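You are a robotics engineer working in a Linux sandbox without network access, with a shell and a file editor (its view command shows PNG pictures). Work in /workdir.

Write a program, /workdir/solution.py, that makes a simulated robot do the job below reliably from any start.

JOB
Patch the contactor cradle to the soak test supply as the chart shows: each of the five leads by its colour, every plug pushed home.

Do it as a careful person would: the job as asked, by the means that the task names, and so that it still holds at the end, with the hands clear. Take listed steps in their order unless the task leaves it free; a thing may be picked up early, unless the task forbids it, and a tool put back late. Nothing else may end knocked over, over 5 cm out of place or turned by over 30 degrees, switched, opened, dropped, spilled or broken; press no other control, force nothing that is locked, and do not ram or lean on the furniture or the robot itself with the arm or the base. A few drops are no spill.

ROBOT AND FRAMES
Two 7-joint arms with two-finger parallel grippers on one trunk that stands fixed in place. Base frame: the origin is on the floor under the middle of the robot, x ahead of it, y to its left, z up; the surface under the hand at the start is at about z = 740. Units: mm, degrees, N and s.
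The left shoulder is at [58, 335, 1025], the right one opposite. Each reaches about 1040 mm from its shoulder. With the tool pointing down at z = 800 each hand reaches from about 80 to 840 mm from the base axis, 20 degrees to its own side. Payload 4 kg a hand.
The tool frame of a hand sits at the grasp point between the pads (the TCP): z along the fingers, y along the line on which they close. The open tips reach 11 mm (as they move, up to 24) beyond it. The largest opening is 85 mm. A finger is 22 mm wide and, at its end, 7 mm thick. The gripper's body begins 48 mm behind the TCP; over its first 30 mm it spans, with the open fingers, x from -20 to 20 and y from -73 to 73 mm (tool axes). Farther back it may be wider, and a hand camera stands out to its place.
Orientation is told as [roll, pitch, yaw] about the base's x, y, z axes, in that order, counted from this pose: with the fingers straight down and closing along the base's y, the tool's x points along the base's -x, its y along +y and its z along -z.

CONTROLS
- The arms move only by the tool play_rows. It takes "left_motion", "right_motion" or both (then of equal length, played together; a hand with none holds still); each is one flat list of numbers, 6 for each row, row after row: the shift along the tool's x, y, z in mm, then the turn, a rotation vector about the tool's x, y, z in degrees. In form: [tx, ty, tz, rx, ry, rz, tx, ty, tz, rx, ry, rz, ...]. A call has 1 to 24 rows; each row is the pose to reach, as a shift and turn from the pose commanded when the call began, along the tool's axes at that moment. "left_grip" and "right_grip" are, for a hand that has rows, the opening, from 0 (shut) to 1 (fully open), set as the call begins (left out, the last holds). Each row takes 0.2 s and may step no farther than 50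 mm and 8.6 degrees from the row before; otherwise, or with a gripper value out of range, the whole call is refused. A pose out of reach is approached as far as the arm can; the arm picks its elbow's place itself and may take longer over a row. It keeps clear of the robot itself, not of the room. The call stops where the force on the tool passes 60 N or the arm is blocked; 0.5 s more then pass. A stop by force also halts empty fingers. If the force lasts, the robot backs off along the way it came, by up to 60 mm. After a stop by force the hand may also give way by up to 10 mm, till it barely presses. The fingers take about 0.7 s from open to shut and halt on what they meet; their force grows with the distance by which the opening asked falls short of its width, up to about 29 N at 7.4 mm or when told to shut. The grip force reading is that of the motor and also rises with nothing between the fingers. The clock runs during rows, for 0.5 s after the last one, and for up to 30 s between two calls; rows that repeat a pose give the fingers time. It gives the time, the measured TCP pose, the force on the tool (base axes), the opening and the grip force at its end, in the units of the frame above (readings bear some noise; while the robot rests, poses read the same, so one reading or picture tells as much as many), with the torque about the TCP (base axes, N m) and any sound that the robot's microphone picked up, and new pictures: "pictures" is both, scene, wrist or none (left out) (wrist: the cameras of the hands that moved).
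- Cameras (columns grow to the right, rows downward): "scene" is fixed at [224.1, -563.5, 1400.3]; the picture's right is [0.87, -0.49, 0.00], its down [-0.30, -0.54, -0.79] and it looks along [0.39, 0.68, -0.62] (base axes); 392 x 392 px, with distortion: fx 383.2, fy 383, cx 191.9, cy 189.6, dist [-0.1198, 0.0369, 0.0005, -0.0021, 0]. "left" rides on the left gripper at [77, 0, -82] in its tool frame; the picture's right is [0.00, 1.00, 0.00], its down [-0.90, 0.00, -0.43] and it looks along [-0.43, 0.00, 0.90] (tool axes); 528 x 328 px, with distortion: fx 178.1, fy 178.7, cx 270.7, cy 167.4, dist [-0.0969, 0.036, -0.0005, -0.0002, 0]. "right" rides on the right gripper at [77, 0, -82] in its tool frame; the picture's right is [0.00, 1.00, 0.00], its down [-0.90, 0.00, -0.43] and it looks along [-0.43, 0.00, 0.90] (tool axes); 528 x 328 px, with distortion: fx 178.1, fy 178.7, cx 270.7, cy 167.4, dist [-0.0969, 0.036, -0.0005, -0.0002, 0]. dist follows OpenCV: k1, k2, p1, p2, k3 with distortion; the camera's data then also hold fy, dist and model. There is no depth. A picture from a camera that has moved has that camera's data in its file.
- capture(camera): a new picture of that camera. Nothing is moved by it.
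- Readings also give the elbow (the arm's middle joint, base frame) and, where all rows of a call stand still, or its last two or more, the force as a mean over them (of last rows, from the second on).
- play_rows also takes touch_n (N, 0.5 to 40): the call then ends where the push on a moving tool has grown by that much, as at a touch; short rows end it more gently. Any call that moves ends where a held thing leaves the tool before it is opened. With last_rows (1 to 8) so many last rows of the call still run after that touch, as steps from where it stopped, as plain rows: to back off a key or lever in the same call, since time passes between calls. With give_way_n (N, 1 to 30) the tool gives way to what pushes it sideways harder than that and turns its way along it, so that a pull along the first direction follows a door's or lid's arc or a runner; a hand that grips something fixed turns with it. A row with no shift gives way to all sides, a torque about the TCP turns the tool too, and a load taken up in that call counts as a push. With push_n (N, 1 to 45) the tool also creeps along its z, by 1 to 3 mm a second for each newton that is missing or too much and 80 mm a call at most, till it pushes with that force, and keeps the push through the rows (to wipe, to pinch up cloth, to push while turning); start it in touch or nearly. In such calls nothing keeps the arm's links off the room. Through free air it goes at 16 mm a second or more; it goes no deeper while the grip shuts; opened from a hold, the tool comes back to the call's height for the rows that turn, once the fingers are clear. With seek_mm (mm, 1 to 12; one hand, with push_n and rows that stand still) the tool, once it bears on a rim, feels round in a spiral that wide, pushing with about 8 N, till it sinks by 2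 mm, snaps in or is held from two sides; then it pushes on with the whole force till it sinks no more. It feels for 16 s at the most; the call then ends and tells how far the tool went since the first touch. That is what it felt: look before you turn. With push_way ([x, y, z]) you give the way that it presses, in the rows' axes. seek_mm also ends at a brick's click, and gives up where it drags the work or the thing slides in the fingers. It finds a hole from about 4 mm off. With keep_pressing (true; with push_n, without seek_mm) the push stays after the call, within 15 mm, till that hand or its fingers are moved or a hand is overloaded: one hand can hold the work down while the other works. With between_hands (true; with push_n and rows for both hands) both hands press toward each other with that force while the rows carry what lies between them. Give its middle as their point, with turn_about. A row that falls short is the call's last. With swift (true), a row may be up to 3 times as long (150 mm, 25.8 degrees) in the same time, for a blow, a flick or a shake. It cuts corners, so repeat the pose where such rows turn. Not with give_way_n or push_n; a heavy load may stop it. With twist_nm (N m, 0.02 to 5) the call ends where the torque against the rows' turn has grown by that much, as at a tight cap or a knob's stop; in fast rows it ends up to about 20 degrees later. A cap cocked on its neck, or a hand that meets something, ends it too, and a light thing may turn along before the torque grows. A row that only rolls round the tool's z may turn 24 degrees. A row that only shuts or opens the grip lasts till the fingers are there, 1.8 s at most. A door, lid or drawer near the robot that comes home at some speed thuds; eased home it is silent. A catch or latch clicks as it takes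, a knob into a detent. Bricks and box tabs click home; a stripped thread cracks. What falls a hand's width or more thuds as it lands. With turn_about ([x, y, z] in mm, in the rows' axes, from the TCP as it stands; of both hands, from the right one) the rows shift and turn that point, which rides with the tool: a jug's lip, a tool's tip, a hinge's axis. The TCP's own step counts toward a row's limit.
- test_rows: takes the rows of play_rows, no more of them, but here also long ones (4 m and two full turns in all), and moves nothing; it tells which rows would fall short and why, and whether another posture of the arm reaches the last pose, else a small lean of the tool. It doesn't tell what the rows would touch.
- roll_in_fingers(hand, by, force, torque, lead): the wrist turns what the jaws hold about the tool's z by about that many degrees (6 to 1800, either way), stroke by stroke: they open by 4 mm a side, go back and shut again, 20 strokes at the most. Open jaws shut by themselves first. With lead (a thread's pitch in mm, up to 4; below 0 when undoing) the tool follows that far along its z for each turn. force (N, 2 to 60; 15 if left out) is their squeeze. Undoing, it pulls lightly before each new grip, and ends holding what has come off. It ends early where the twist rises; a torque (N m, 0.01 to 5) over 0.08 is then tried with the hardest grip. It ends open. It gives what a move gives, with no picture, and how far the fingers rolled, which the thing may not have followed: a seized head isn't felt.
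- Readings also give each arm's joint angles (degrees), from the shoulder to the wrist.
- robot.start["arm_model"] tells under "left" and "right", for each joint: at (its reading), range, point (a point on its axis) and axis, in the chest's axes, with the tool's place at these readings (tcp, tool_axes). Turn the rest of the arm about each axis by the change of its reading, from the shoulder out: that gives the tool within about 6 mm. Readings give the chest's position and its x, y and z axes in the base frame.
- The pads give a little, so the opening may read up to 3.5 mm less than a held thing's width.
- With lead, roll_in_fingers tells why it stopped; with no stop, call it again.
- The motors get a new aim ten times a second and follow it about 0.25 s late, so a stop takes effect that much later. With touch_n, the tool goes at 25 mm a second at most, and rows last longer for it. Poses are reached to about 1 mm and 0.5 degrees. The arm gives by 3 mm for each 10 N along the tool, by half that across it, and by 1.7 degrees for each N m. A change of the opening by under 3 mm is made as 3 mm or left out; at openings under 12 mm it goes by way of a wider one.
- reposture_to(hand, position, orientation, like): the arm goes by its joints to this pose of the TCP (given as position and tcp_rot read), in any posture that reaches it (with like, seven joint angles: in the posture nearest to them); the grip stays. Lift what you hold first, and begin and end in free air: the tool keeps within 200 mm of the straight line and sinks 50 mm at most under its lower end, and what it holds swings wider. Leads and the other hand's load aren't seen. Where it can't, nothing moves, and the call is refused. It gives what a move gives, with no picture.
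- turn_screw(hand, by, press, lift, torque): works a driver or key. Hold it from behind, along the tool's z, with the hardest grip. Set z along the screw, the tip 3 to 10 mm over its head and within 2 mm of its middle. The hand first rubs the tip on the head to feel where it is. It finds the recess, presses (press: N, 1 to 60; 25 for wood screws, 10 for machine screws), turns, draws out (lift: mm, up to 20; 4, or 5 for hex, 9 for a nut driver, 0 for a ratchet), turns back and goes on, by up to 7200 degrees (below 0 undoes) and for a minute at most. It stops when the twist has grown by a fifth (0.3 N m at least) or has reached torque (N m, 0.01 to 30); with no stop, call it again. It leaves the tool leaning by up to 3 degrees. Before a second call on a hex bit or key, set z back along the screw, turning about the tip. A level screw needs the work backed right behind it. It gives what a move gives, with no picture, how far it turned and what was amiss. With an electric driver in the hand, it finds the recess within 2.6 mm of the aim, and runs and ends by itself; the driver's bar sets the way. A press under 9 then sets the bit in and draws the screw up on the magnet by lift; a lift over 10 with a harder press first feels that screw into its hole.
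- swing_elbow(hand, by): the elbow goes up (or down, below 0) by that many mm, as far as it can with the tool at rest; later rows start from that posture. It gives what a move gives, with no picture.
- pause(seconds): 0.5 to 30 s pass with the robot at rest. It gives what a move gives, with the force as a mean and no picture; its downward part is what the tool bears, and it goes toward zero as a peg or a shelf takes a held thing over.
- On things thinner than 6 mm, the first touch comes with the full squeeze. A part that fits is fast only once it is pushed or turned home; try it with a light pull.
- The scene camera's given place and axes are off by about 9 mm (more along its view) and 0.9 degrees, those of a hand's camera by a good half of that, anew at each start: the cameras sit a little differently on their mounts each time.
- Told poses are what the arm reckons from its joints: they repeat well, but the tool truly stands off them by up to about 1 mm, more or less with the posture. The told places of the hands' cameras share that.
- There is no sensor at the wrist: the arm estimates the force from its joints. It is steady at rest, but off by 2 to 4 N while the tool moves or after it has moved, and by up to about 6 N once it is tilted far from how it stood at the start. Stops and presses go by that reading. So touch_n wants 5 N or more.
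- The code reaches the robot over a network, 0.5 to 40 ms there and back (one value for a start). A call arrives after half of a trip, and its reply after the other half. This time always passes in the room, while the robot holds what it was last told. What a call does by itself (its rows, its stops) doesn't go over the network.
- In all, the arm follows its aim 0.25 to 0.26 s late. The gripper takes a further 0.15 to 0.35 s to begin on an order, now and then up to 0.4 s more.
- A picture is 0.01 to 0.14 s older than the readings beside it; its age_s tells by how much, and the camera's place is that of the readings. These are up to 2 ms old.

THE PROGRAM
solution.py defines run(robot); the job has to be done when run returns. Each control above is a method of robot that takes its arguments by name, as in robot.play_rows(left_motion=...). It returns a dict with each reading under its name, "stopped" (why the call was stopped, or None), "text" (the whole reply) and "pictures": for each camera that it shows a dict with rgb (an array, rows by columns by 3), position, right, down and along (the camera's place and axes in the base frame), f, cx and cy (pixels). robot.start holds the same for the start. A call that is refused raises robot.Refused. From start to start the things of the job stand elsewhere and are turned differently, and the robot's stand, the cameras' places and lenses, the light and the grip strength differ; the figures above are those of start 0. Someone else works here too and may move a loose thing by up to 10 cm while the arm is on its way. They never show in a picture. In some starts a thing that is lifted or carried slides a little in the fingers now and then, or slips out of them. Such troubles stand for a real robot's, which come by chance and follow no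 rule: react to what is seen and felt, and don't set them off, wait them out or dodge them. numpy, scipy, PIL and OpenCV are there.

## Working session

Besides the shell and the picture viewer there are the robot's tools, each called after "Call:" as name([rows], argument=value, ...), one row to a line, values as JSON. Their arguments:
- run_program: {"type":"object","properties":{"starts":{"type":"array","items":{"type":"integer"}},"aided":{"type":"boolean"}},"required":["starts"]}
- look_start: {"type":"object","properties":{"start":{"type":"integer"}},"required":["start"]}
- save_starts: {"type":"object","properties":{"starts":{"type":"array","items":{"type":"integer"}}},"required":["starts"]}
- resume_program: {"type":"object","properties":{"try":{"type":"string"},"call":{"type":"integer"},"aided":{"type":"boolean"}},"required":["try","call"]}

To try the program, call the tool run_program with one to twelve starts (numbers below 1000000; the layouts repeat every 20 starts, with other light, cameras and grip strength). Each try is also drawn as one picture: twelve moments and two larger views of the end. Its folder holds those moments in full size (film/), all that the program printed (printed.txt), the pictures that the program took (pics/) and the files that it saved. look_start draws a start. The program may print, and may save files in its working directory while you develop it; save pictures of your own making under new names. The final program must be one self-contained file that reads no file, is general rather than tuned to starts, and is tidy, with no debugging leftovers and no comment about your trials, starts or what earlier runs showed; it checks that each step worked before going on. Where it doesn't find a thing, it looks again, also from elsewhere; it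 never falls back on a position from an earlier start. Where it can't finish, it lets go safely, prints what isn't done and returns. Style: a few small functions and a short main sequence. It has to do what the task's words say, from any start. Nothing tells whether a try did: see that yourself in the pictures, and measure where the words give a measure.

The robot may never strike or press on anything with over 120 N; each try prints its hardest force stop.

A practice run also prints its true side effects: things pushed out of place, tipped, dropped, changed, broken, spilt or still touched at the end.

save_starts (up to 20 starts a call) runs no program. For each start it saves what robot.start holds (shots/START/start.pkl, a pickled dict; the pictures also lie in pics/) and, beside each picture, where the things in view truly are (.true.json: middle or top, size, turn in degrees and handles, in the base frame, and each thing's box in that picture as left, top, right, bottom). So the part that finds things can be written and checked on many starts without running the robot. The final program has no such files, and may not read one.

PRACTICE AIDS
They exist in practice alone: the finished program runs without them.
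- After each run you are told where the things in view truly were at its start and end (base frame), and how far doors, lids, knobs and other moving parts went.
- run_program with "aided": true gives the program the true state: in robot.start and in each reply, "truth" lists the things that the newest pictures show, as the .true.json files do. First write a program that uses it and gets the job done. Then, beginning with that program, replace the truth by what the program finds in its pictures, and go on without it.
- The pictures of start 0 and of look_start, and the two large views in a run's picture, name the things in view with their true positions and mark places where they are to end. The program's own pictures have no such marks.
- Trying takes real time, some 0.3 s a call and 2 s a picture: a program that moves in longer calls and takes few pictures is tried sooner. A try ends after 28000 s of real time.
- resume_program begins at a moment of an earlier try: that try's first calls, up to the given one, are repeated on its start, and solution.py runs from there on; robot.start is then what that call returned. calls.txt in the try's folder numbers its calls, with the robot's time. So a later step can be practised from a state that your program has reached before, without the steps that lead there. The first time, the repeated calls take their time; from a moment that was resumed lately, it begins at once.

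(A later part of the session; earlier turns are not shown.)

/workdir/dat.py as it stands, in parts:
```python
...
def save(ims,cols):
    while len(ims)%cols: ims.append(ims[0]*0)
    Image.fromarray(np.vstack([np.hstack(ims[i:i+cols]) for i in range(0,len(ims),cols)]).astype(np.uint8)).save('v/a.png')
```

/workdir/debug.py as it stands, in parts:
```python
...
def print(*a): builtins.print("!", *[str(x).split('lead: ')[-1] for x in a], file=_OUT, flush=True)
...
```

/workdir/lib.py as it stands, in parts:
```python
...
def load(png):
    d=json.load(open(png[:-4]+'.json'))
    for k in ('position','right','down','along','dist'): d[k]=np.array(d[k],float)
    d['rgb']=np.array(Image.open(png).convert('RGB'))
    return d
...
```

Call:
run_program(starts=[201,202,203,205,207,208,210,211,212,215,217,218])

```text
start 201: the program ran to its end; ended at 597 s after 452 calls; force stops 0; side effects: none; picture: runs/023_start201/film.png
truly, at the start (base frame, mm): brown lead middle [347.0, -37.0, 743.0]; brown plug middle [467.0, 11.0, 746.0], turned -79.0 degrees; brown plug middle [477.0, -36.0, 746.0], turned -79.0 degrees; black lead middle [354.0, -242.0, 743.0]; black plug middle [471.0, -184.0, 746.0], turned -74.0 degrees; black plug middle [484.0, -230.0, 746.0], turned -74.0 degrees; grey lead middle [315.0, 242.0, 743.0]; grey plug middle [444.0, 223.0, 746.0], turned -109.0 degrees; grey plug middle [428.0, 177.0, 746.0], turned -109.0 degrees; red lead middle [353.0, 127.0, 743.0]; red plug middle [482.0, 107.0, 746.0], turned -109.0 degrees; red plug middle [466.0, 62.0, 746.0], turned -109.0 degrees; blue lead middle [355.0, -129.0, 743.0]; blue plug middle [481.0, -95.0, 746.0], turned -85.0 degrees; blue plug middle [485.0, -143.0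, 746.0], turned -85.0 degrees; burnt coil middle [445.0, 380.0, 757.0], turned -84.0 degrees
truly, at the end (base frame, mm): brown lead middle [421.0, 44.0, 760.0]; brown plug middle [532.0, -84.0, 778.0], turned -90.0 degrees; black lead middle [420.0, 2.0, 763.0]; black plug middle [532.0, 126.0, 778.0], turned -90.0 degrees; black plug middle [532.0, -120.0, 778.0], turned -90.0 degrees; grey lead middle [432.0, -31.0, 775.0]; grey plug middle [532.0, -156.0, 778.0], turned -90.0 degrees; grey plug middle [532.0, 90.0, 778.0], turned -90.0 degrees; red lead middle [407.0, 1.0, 756.0]; red plug middle [532.0, 54.0, 778.0], turned -90.0 degrees; red plug middle [532.0, -48.0, 778.0], turned -90.0 degrees; blue lead middle [416.0, -81.0, 759.0]; blue plug middle [532.0, 18.0, 778.0], turned -90.0 degrees; blue plug middle [532.0, -192.0, 778.0], turned -90.0 degrees; cleaning caddy middle [375.0, -420.0, 759.0], turned -90.0 degrees; contact cleaner can middle [560.0, -452.0, 802.0], turned -90.0 degrees

start 202: the program ran to its end; ended at 620 s after 471 calls; force stops 0; side effects: none; picture: runs/023_start202/film.png
truly, at the start (base frame, mm): brown lead middle [449.0, 42.0, 743.0]; brown plug middle [575.0, 9.0, 746.0], turned -115.0 degrees; brown plug middle [555.0, -35.0, 746.0], turned -115.0 degrees; black lead middle [389.0, -216.0, 743.0]; black plug middle [519.0, -204.0, 746.0], turned -95.0 degrees; black plug middle [514.0, -251.0, 746.0], turned -95.0 degrees; grey lead middle [496.0, 214.0, 743.0]; grey plug middle [610.0, 278.0, 746.0], turned -71.0 degrees; grey plug middle [625.0, 233.0, 746.0], turned -71.0 degrees; red lead middle [429.0, 151.0, 744.0]; red plug middle [554.0, 189.0, 747.0], turned -86.0 degrees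; red plug middle [559.0, 142.0, 746.0], turned -85.0 degrees; blue lead middle [432.0, -40.0, 743.0]; blue plug middle [549.0, -98.0, 746.0], turned -128.0 degrees; blue plug middle [519.0, -136.0, 746.0], turned -128.0 degrees; grease pen middle [660.0, -320.0, 795.0], turned -90.0 degrees
truly, at the end (base frame, mm): brown lead middle [522.0, 43.0, 759.0]; brown plug middle [632.0, 162.0, 778.0], turned -90.0 degrees; brown plug middle [632.0, -84.0, 778.0], turned -90.0 degrees; black lead middle [520.0, 3.0, 763.0]; black plug middle [632.0, 126.0, 778.0], turned -90.0 degrees; black plug middle [632.0, -120.0, 778.0], turned -90.0 degrees; grey lead middle [533.0, -31.0, 773.0]; grey plug middle [632.0, -156.0, 778.0], turned -90.0 degrees; grey plug middle [632.0, 90.0, 778.0], turned -90.0 degrees; red lead middle [507.0, 3.0, 757.0]; red plug middle [632.0, 54.0, 778.0], turned -90.0 degrees; red plug middle [632.0, -48.0, 778.0], turned -90.0 degrees; blue lead middle [515.0, -84.0, 759.0]; blue plug middle [632.0, 18.0, 778.0], turned -90.0 degrees; blue plug middle [632.0, -192.0, 778.0], turned -90.0 degrees; black thumb nut middle [490.0, 489.0, 855.0], turned -90.0 degrees

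start 203: the program ran to its end; ended at 771 s after 571 calls; force stops 0; side effects: none; picture: runs/023_start203/film.png
truly, at the start (base frame, mm): brown lead middle [370.0, 47.0, 744.0]; brown plug middle [500.0, 66.0, 746.0], turned -94.0 degrees; brown plug middle [496.0, 18.0, 746.0], turned -95.0 degrees; black lead middle [314.0, -77.0, 743.0]; black plug middle [431.0, -134.0, 746.0], turned -126.0 degrees; black plug middle [402.0, -172.0, 746.0], turned -126.0 degrees; grey lead middle [456.0, 355.0, 756.0]; grey plug middle [574.0, 304.0, 746.0], turned -127.0 degrees; grey plug middle [545.0, 266.0, 746.0], turned -127.0 degrees; red lead middle [404.0, 188.0, 743.0]; red plug middle [534.0, 196.0, 746.0], turned -97.0 degrees; red plug middle [529.0, 149.0, 746.0], turned -97.0 degrees; blue lead middle [363.0, -5.0, 743.0]; blue plug middle [488.0, -31.0, 746.0], turned -110.0 degrees; blue plug middle [479.0, -68.0, 746.0], turned -110.0 degrees; grease pen middle [610.0, -270.0, 795.0], turned -90.0 degrees
truly, at the end (base frame, mm): brown lead middle [471.0, 90.0, 760.0]; brown plug middle [582.0, -34.0, 778.0], turned -90.0 degrees; black lead middle [470.0, 53.0, 763.0]; black plug middle [582.0, 176.0, 778.0], turned -90.0 degrees; black plug middle [582.0, -70.0, 778.0], turned -90.0 degrees; grey lead middle [484.0, 22.0, 775.0]; grey plug middle [582.0, -106.0, 778.0], turned -90.0 degrees; grey plug middle [582.0, 140.0, 778.0], turned -90.0 degrees; red lead middle [457.0, 49.0, 755.0]; red plug middle [582.0, 104.0, 778.0], turned -90.0 degrees; red plug middle [582.0, 2.0, 778.0], turned -90.0 degrees; blue lead middle [465.0, -37.0, 759.0]; blue plug middle [582.0, 68.0, 778.0], turned -90.0 degrees; blue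 plug middle [582.0, -142.0, 778.0], turned -90.0 degrees; scrap tray middle [375.0, 410.0, 753.0], turned -90.0 degrees; burnt coil middle [495.0, 430.0, 757.0], turned -84.0 degrees
black lead: the hole was not found

start 205: the program ran to its end; ended at 573 s after 442 calls; force stops 0; side effects: none; picture: runs/023_start205/film.png
truly, at the start (base frame, mm): brown lead middle [395.0, -101.0, 743.0]; brown plug middle [522.0, -71.0, 746.0], turned -87.0 degrees; brown plug middle [524.0, -119.0, 746.0], turned -87.0 degrees; black lead middle [382.0, -317.0, 744.0]; black plug middle [510.0, -301.0, 746.0], turned -91.0 degrees; black plug middle [510.0, -349.0, 746.0], turned -96.0 degrees; grey lead middle [468.0, 153.0, 743.0]; grey plug middle [598.0, 138.0, 746.0], turned -110.0 degrees; grey plug middle [582.0, 93.0, 746.0], turned -110.0 degrees; red lead middle [452.0, -31.0, 743.0]; red plug middle [574.0, 12.0, 746.0], turned -81.0 degrees; red plug middle [582.0, -35.0, 746.0], turned -81.0 degrees; blue lead middle [437.0, -251.0, 743.0]; blue plug middle [550.0, -185.0, 746.0], turned -70.0 degrees; blue plug middle [566.0, -231.0, 746.0], turned -68.0 degrees; black thumb nut middle [490.0, 389.0, 855.0], turned -90.0 degrees
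truly, at the end (base frame, mm): brown lead middle [521.0, -60.0, 760.0]; brown plug middle [632.0, 62.0, 778.0], turned -90.0 degrees; brown plug middle [632.0, -184.0, 778.0], turned -90.0 degrees; black lead middle [520.0, -97.0, 763.0]; black plug middle [632.0, 26.0, 778.0], turned -90.0 degrees; black plug middle [632.0, -220.0, 778.0], turned -90.0 degrees; grey lead middle [534.0, -130.0, 775.0]; grey plug middle [632.0, -256.0, 778.0], turned -90.0 degrees; grey plug middle [632.0, -10.0, 778.0], turned -90.0 degrees; red lead middle [508.0, -102.0, 756.0]; red plug middle [632.0, -46.0, 778.0], turned -90.0 degrees; red plug middle [632.0, -148.0, 778.0], turned -90.0 degrees; blue lead middle [515.0, -186.0, 760.0]; blue plug middle [632.0, -82.0, 778.0], turned -90.0 degrees; blue plug middle [632.0, -292.0, 778.0], turned -90.0 degrees; cleaning caddy middle [475.0, -520.0, 759.0], turned -90.0 degrees

start 207: the program ran to its end; ended at 747 s after 578 calls; force stops 0; side effects: none; picture: runs/023_start207/film.png
truly, at the start (base frame, mm): brown lead middle [399.0, 42.0, 743.0]; brown plug middle [526.0, 44.0, 746.0], turned -99.0 degrees; brown plug middle [524.0, -3.0, 746.0], turned -101.0 degrees; black lead middle [388.0, -178.0, 743.0]; black plug middle [517.0, -161.0, 746.0], turned -93.0 degrees; black plug middle [514.0, -209.0, 746.0], turned -93.0 degrees; grey lead middle [383.0, 236.0, 743.0]; grey plug middle [498.0, 297.0, 746.0], turned -73.0 degrees; grey plug middle [513.0, 251.0, 746.0], turned -73.0 degrees; red lead middle [403.0, 134.0, 743.0]; red plug middle [530.0, 167.0, 746.0], turned -82.0 degrees; red plug middle [531.0, 123.0, 746.0], turned -86.0 degrees; blue lead middle [415.0, -76.0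, 743.0]; blue plug middle [544.0, -56.0, 746.0], turned -92.0 degrees; blue plug middle [542.0, -104.0, 746.0], turned -92.0 degrees; black thumb nut middle [440.0, 539.0, 855.0], turned -90.0 degrees
truly, at the end (base frame, mm): brown lead middle [471.0, 90.0, 760.0]; brown plug middle [582.0, 212.0, 778.0], turned -90.0 degrees; brown plug middle [582.0, -34.0, 778.0], turned -90.0 degrees; black lead middle [470.0, 52.0, 761.0]; black plug middle [582.0, 176.0, 778.0], turned -90.0 degrees; black plug middle [582.0, -70.0, 778.0], turned -90.0 degrees; grey lead middle [485.0, 18.0, 775.0]; grey plug middle [582.0, -106.0, 778.0], turned -90.0 degrees; grey plug middle [582.0, 140.0, 778.0], turned -90.0 degrees; red lead middle [458.0, 48.0, 755.0]; red plug middle [582.0, 104.0, 778.0], turned -90.0 degrees; red plug middle [582.0, 2.0, 778.0], turned -90.0 degrees; blue lead middle [492.0, -29.0, 766.0]; blue plug middle [582.0, 68.0, 778.0], turned -90.0 degrees; blue plug middle [582.0, -142.0, 778.0], turned -90.0 degrees; arc cover middle [440.0, 590.0, 841.0], turned -90.0 degrees
black lead: the plug has slipped or its lead has caught

start 208: the program ran to its end; ended at 595 s after 448 calls; force stops 0; side effects: none; picture: runs/023_start208/film.png
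truly, at the start (base frame, mm): brown lead middle [307.0, 124.0, 743.0]; brown plug middle [437.0, 127.0, 746.0], turned -99.0 degrees; brown plug middle [430.0, 80.0, 746.0], turned -99.0 degrees; black lead middle [309.0, -131.0, 743.0]; black plug middle [429.0, -81.0, 746.0], turned -78.0 degrees; black plug middle [439.0, -128.0, 746.0], turned -78.0 degrees; grey lead middle [381.0, 364.0, 743.0]; grey plug middle [513.0, 346.0, 746.0], turned -125.0 degrees; grey plug middle [486.0, 307.0, 746.0], turned -125.0 degrees; red lead middle [339.0, 196.0, 743.0]; red plug middle [466.0, 224.0, 746.0], turned -88.0 degrees; red plug middle [468.0, 176.0, 746.0], turned -88.0 degrees; blue lead middle [320.0, 46.0, 743.0]; blue plug middle [450.0, 33.0, 746.0], turned -107.0 degrees; blue plug middle [436.0, -13.0, 746.0], turned -107.0 degrees; black thumb nut middle [390.0, 589.0, 855.0], turned -90.0 degrees
truly, at the end (base frame, mm): brown lead middle [421.0, 139.0, 760.0]; brown plug middle [532.0, 262.0, 778.0], turned -90.0 degrees; brown plug middle [532.0, 16.0, 778.0], turned -90.0 degrees; black lead middle [420.0, 101.0, 762.0]; black plug middle [532.0, 226.0, 778.0], turned -90.0 degrees; black plug middle [532.0, -20.0, 778.0], turned -90.0 degrees; grey lead middle [438.0, 72.0, 772.0]; grey plug middle [532.0, -56.0, 778.0], turned -90.0 degrees; grey plug middle [532.0, 190.0, 778.0], turned -90.0 degrees; red lead middle [408.0, 101.0, 755.0]; red plug middle [532.0, 154.0, 778.0], turned -90.0 degrees; red plug middle [532.0, 52.0, 778.0], turned -90.0 degrees; blue lead middle [415.0, 14.0, 759.0]; blue plug middle [532.0, 118.0, 778.0], turned -90.0 degrees; blue plug middle [532.0, -92.0, 778.0], turned -90.0 degrees; black thumb nut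 middle [390.0, 589.0, 855.0], turned -90.0 degrees

start 210: the program ran to its end; ended at 598 s after 468 calls; force stops 0; side effects: none; picture: runs/023_start210/film.png
truly, at the start (base frame, mm): brown lead middle [357.0, 137.0, 744.0]; brown plug middle [483.0, 106.0, 746.0], turned -111.0 degrees; brown plug middle [466.0, 70.0, 746.0], turned -114.0 degrees; black lead middle [411.0, -93.0, 743.0]; black plug middle [541.0, -86.0, 746.0], turned -97.0 degrees; black plug middle [535.0, -133.0, 746.0], turned -97.0 degrees; grey lead middle [376.0, 345.0, 743.0]; grey plug middle [506.0, 355.0, 746.0], turned -96.0 degrees; grey plug middle [501.0, 308.0, 746.0], turned -96.0 degrees; red lead middle [388.0, 193.0, 743.0]; red plug middle [508.0, 231.0, 746.0], turned -85.0 degrees; red plug middle [520.0, 185.0, 746.0], turned -84.0 degrees; blue lead middle [385.0, 53.0, 743.0]; blue plug middle [509.0, 11.0, 746.0], turned -120.0 degrees; blue plug middle [485.0, -31.0, 746.0], turned -120.0 degrees; grease pen middle [610.0, -220.0, 795.0], turned -90.0 degrees
truly, at the end (base frame, mm): brown lead middle [471.0, 140.0, 760.0]; brown plug middle [582.0, 262.0, 778.0], turned -90.0 degrees; brown plug middle [582.0, 16.0, 778.0], turned -90.0 degrees; black lead middle [471.0, 100.0, 762.0]; black plug middle [582.0, 226.0, 778.0], turned -90.0 degrees; black plug middle [582.0, -20.0, 778.0], turned -90.0 degrees; grey lead middle [483.0, 69.0, 775.0]; grey plug middle [582.0, -56.0, 778.0], turned -90.0 degrees; grey plug middle [582.0, 190.0, 778.0], turned -90.0 degrees; red lead middle [457.0, 97.0, 756.0]; red plug middle [582.0, 154.0, 778.0], turned -90.0 degrees; red plug middle [582.0, 52.0, 778.0], turned -90.0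 degrees; blue lead middle [467.0, 9.0, 759.0]; blue plug middle [582.0, 118.0, 778.0], turned -90.0 degrees; blue plug middle [582.0, -92.0, 778.0], turned -90.0 degrees; scrap tray middle [375.0, 460.0, 753.0], turned -90.0 degrees

start 211: the program ran to its end; ended at 578 s after 446 calls; force stops 0; side effects: none; picture: runs/023_start211/film.png
truly, at the start (base frame, mm): brown lead middle [440.0, -12.0, 744.0]; brown plug middle [557.0, 38.0, 746.0], turned -80.0 degrees; brown plug middle [573.0, -9.0, 746.0], turned -80.0 degrees; black lead middle [377.0, -173.0, 743.0]; black plug middle [506.0, -160.0, 746.0], turned -95.0 degrees; black plug middle [502.0, -208.0, 746.0], turned -95.0 degrees; grey lead middle [446.0, 307.0, 743.0]; grey plug middle [578.0, 319.0, 746.0], turned -100.0 degrees; grey plug middle [569.0, 271.0, 746.0], turned -100.0 degrees; red lead middle [467.0, 193.0, 743.0]; red plug middle [590.0, 151.0, 746.0], turned -120.0 degrees; red plug middle [566.0, 109.0, 746.0], turned -120.0 degrees; blue lead middle [410.0, -51.0, 744.0]; blue plug middle [540.0, -62.0, 747.0], turned -103.0 degrees; blue plug middle [527.0, -108.0, 746.0], turned -106.0 degrees; grease pen middle [660.0, -270.0, 795.0], turned -90.0 degrees
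truly, at the end (base frame, mm): brown lead middle [520.0, 89.0, 761.0]; brown plug middle [632.0, 212.0, 778.0], turned -90.0 degrees; brown plug middle [632.0, -34.0, 778.0], turned -90.0 degrees; black lead middle [520.0, 53.0, 762.0]; black plug middle [632.0, 176.0, 778.0], turned -90.0 degrees; black plug middle [632.0, -70.0, 778.0], turned -90.0 degrees; grey lead middle [534.0, 20.0, 776.0]; grey plug middle [632.0, -106.0, 778.0], turned -90.0 degrees; grey plug middle [632.0, 140.0, 778.0], turned -90.0 degrees; red lead middle [507.0, 53.0, 755.0]; red plug middle [632.0, 104.0, 778.0], turned -90.0 degrees; red plug middle [632.0, 2.0, 778.0], turned -90.0 degrees; blue lead middle [515.0, -35.0, 758.0]; blue plug middle [632.0, 68.0, 778.0], turned -90.0 degrees; blue plug middle [632.0, -142.0, 778.0], turned -90.0 degrees; black thumb nut middle [490.0, 539.0, 855.0], turned -90.0 degrees

start 212: the program ran to its end; ended at 626 s after 474 calls; force stops 0; side effects: none; picture: runs/023_start212/film.png
truly, at the start (base frame, mm): brown lead middle [406.0, -18.0, 743.0]; brown plug middle [537.0, -13.0, 746.0], turned -96.0 degrees; brown plug middle [529.0, -60.0, 746.0], turned -99.0 degrees; black lead middle [364.0, -205.0, 743.0]; black plug middle [495.0, -206.0, 746.0], turned -101.0 degrees; black plug middle [486.0, -253.0, 746.0], turned -101.0 degrees; grey lead middle [364.0, 170.0, 743.0]; grey plug middle [485.0, 218.0, 746.0], turned -79.0 degrees; grey plug middle [494.0, 170.0, 746.0], turned -79.0 degrees; red lead middle [363.0, 33.0, 744.0]; red plug middle [477.0, 92.0, 746.0], turned -70.0 degrees; red plug middle [494.0, 49.0, 746.0], turned -75.0 degrees; blue lead middle [393.0, -92.0, 743.0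]; blue plug middle [523.0, -100.0, 746.0], turned -104.0 degrees; blue plug middle [511.0, -147.0, 746.0], turned -104.0 degrees; grease pen middle [610.0, -320.0, 795.0], turned -90.0 degrees
truly, at the end (base frame, mm): brown lead middle [471.0, 40.0, 761.0]; brown plug middle [582.0, 162.0, 778.0], turned -90.0 degrees; brown plug middle [582.0, -84.0, 778.0], turned -90.0 degrees; black lead middle [470.0, 2.0, 763.0]; black plug middle [582.0, 126.0, 778.0], turned -90.0 degrees; black plug middle [582.0, -120.0, 778.0], turned -90.0 degrees; grey lead middle [484.0, -31.0, 776.0]; grey plug middle [582.0, -156.0, 778.0], turned -90.0 degrees; grey plug middle [582.0, 90.0, 778.0], turned -90.0 degrees; red lead middle [457.0, -2.0, 756.0]; red plug middle [582.0, 54.0, 778.0], turned -90.0 degrees; red plug middle [582.0, -48.0, 778.0], turned -90.0 degrees; blue lead middle [465.0, -86.0, 760.0]; blue plug middle [582.0, 18.0, 778.0], turned -90.0 degrees; blue plug middle [582.0, -192.0, 778.0], turned -90.0 degrees; cleaning caddy middle [425.0, -420.0, 759.0], turned -90.0 degrees

start 215: the program ran to its end; ended at 582 s after 455 calls; force stops 0; side effects: none; picture: runs/023_start215/film.png
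truly, at the start (base frame, mm): brown lead middle [340.0, 18.0, 744.0]; brown plug middle [468.0, 29.0, 746.0], turned -95.0 degrees; brown plug middle [465.0, -23.0, 746.0], turned -97.0 degrees; black lead middle [414.0, -267.0, 743.0]; black plug middle [523.0, -197.0, 746.0], turned -65.0 degrees; black plug middle [543.0, -241.0, 746.0], turned -65.0 degrees; grey lead middle [363.0, 238.0, 743.0]; grey plug middle [488.0, 197.0, 746.0], turned -121.0 degrees; grey plug middle [463.0, 156.0, 746.0], turned -121.0 degrees; red lead middle [412.0, 33.0, 743.0]; red plug middle [530.0, 70.0, 746.0], turned -92.0 degrees; red plug middle [547.0, 23.0, 746.0], turned -80.0 degrees; blue lead middle [389.0, -129.0, 743.0]; blue plug middle [516.0, -101.0, 746.0], turned -88.0 degrees; blue plug middle [517.0, -149.0, 746.0], turned -88.0 degrees; grease pen middle [610.0, -320.0, 795.0], turned -90.0 degrees
truly, at the end (base frame, mm): brown lead middle [471.0, 39.0, 760.0]; brown plug middle [582.0, 162.0, 778.0], turned -90.0 degrees; brown plug middle [582.0, -84.0, 778.0], turned -90.0 degrees; black lead middle [471.0, 5.0, 760.0]; black plug middle [582.0, 126.0, 778.0], turned -90.0 degrees; black plug middle [582.0, -120.0, 778.0], turned -90.0 degrees; grey lead middle [484.0, -31.0, 775.0]; grey plug middle [582.0, -156.0, 778.0], turned -90.0 degrees; grey plug middle [582.0, 90.0, 778.0], turned -90.0 degrees; red lead middle [458.0, 11.0, 755.0]; red plug middle [582.0, 54.0, 778.0], turned -90.0 degrees; red plug middle [582.0, -48.0, 778.0], turned -90.0 degrees; blue lead middle [465.0, -87.0, 759.0]; blue plug middle [582.0, 18.0, 778.0], turned -90.0 degrees; blue plug middle [582.0, -192.0, 778.0], turned -90.0 degrees; black thumb nut middle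 [440.0, 489.0, 855.0], turned -90.0 degrees

start 217: the program ran to its end; ended at 623 s after 469 calls; force stops 0; side effects: none; picture: runs/023_start217/film.png
truly, at the start (base frame, mm): brown lead middle [303.0, -36.0, 743.0]; brown plug middle [430.0, -8.0, 746.0], turned -88.0 degrees; brown plug middle [432.0, -56.0, 746.0], turned -88.0 degrees; black lead middle [260.0, -268.0, 743.0]; black plug middle [363.0, -192.0, 746.0], turned -61.0 degrees; black plug middle [386.0, -234.0, 746.0], turned -61.0 degrees; grey lead middle [348.0, 141.0, 743.0]; grey plug middle [447.0, 226.0, 746.0], turned -61.0 degrees; grey plug middle [471.0, 184.0, 746.0], turned -61.0 degrees; red lead middle [303.0, 81.0, 744.0]; red plug middle [422.0, 135.0, 747.0], turned -76.0 degrees; red plug middle [433.0, 88.0, 746.0], turned -76.0 degrees; blue lead middle [301.0, -112.0, 743.0]; blue plug middle [430.0, -96.0, 746.0], turned -94.0 degrees; blue plug middle [427.0, -144.0, 746.0], turned -94.0 degrees; grease pen middle [560.0, -320.0, 795.0], turned -90.0 degrees
truly, at the end (base frame, mm): brown lead middle [421.0, 39.0, 758.0]; brown plug middle [532.0, 162.0, 778.0], turned -90.0 degrees; brown plug middle [532.0, -84.0, 778.0], turned -90.0 degrees; black lead middle [420.0, 5.0, 762.0]; black plug middle [532.0, 126.0, 778.0], turned -90.0 degrees; black plug middle [532.0, -120.0, 778.0], turned -90.0 degrees; grey lead middle [434.0, -31.0, 775.0]; grey plug middle [532.0, -156.0, 778.0], turned -90.0 degrees; grey plug middle [532.0, 90.0, 778.0], turned -90.0 degrees; red lead middle [407.0, 5.0, 756.0]; red plug middle [532.0, 54.0, 778.0], turned -90.0 degrees; red plug middle [532.0, -48.0, 778.0], turned -90.0 degrees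; blue lead middle [415.0, -86.0, 759.0]; blue plug middle [532.0, 18.0, 778.0], turned -90.0 degrees; blue plug middle [532.0, -192.0, 778.0], turned -90.0 degrees; black thumb nut middle [390.0, 489.0, 855.0], turned -90.0 degrees

start 218: the program ran to its end; ended at 587 s after 443 calls; force stops 0; side effects: none; picture: runs/023_start218/film.png
truly, at the start (base frame, mm): brown lead middle [404.0, -85.0, 743.0]; brown plug middle [508.0, -27.0, 746.0], turned -81.0 degrees; brown plug middle [543.0, -71.0, 746.0], turned -75.0 degrees; black lead middle [304.0, -312.0, 743.0]; black plug middle [416.0, -245.0, 746.0], turned -70.0 degrees; black plug middle [433.0, -291.0, 746.0], turned -70.0 degrees; grey lead middle [390.0, 206.0, 743.0]; grey plug middle [521.0, 196.0, 746.0], turned -110.0 degrees; grey plug middle [505.0, 151.0, 746.0], turned -110.0 degrees; red lead middle [391.0, 38.0, 743.0]; red plug middle [512.0, 87.0, 746.0], turned -79.0 degrees; red plug middle [521.0, 39.0, 746.0], turned -79.0 degrees; blue lead middle [394.0, -135.0, 744.0]; blue plug middle [519.0, -178.0, 746.0], turned -116.0 degrees; blue plug middle [494.0, -215.0, 746.0], turned -118.0 degrees; grease pen middle [610.0, -370.0, 795.0], turned -90.0 degrees
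truly, at the end (base frame, mm): brown lead middle [471.0, -10.0, 760.0]; brown plug middle [582.0, 112.0, 778.0], turned -90.0 degrees; brown plug middle [582.0, -134.0, 778.0], turned -90.0 degrees; black lead middle [470.0, -47.0, 762.0]; black plug middle [582.0, 76.0, 778.0], turned -90.0 degrees; black plug middle [582.0, -170.0, 778.0], turned -90.0 degrees; grey lead middle [486.0, -81.0, 774.0]; grey plug middle [582.0, -206.0, 778.0], turned -90.0 degrees; grey plug middle [582.0, 40.0, 778.0], turned -90.0 degrees; red lead middle [458.0, -52.0, 755.0]; red plug middle [582.0, 4.0, 778.0], turned -90.0 degrees; red plug middle [582.0, -98.0, 778.0], turned -90.0 degrees; blue lead middle [465.0, -136.0, 759.0]; blue plug middle [582.0, -32.0, 778.0], turned -90.0 degrees; blue plug middle [582.0, -242.0, 778.0], turned -90.0 degrees; black thumb nut middle [440.0, 439.0, 855.0], turned -90.0 degrees
```

```bash
cd /workdir && python - <<'E'
import glob,json,cv2,numpy as np
from PIL import Image
ims=[]
for s,y in((201,162),(203,212)):
    fs=sorted(glob.glob(f'runs/023_start{s}/pics/*_left.png'),key=lambda f:int(f.split('/')[-1].split('_')[0]))[-20:]
    c=[f for f in fs if abs(json.load(open(f[:-4]+'.json'))['position'][1]-y+18)<6]
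    print(s,len(fs),c[-1:])
    ims.append(cv2.resize(np.array(Image.open(c[-1]).convert('RGB'))[110:270,170:440][::-1,::-1],None,fx=2.2,fy=2.2,interpolation=cv2.INTER_CUBIC))
Image.fromarray(np.hstack(ims)).save('v/a.png')
E
grep -lE "thud|pop" runs/023_start*/calls.txt; head -3 runs/023_start201/calls.txt
```

```text
201 20 ['runs/023_start201/pics/461_left.png']
203 20 ['runs/023_start203/pics/585_left.png']
1 1.5 s play_rows
2 4.2 s reposture_to
3 5.3 s play_rows
```

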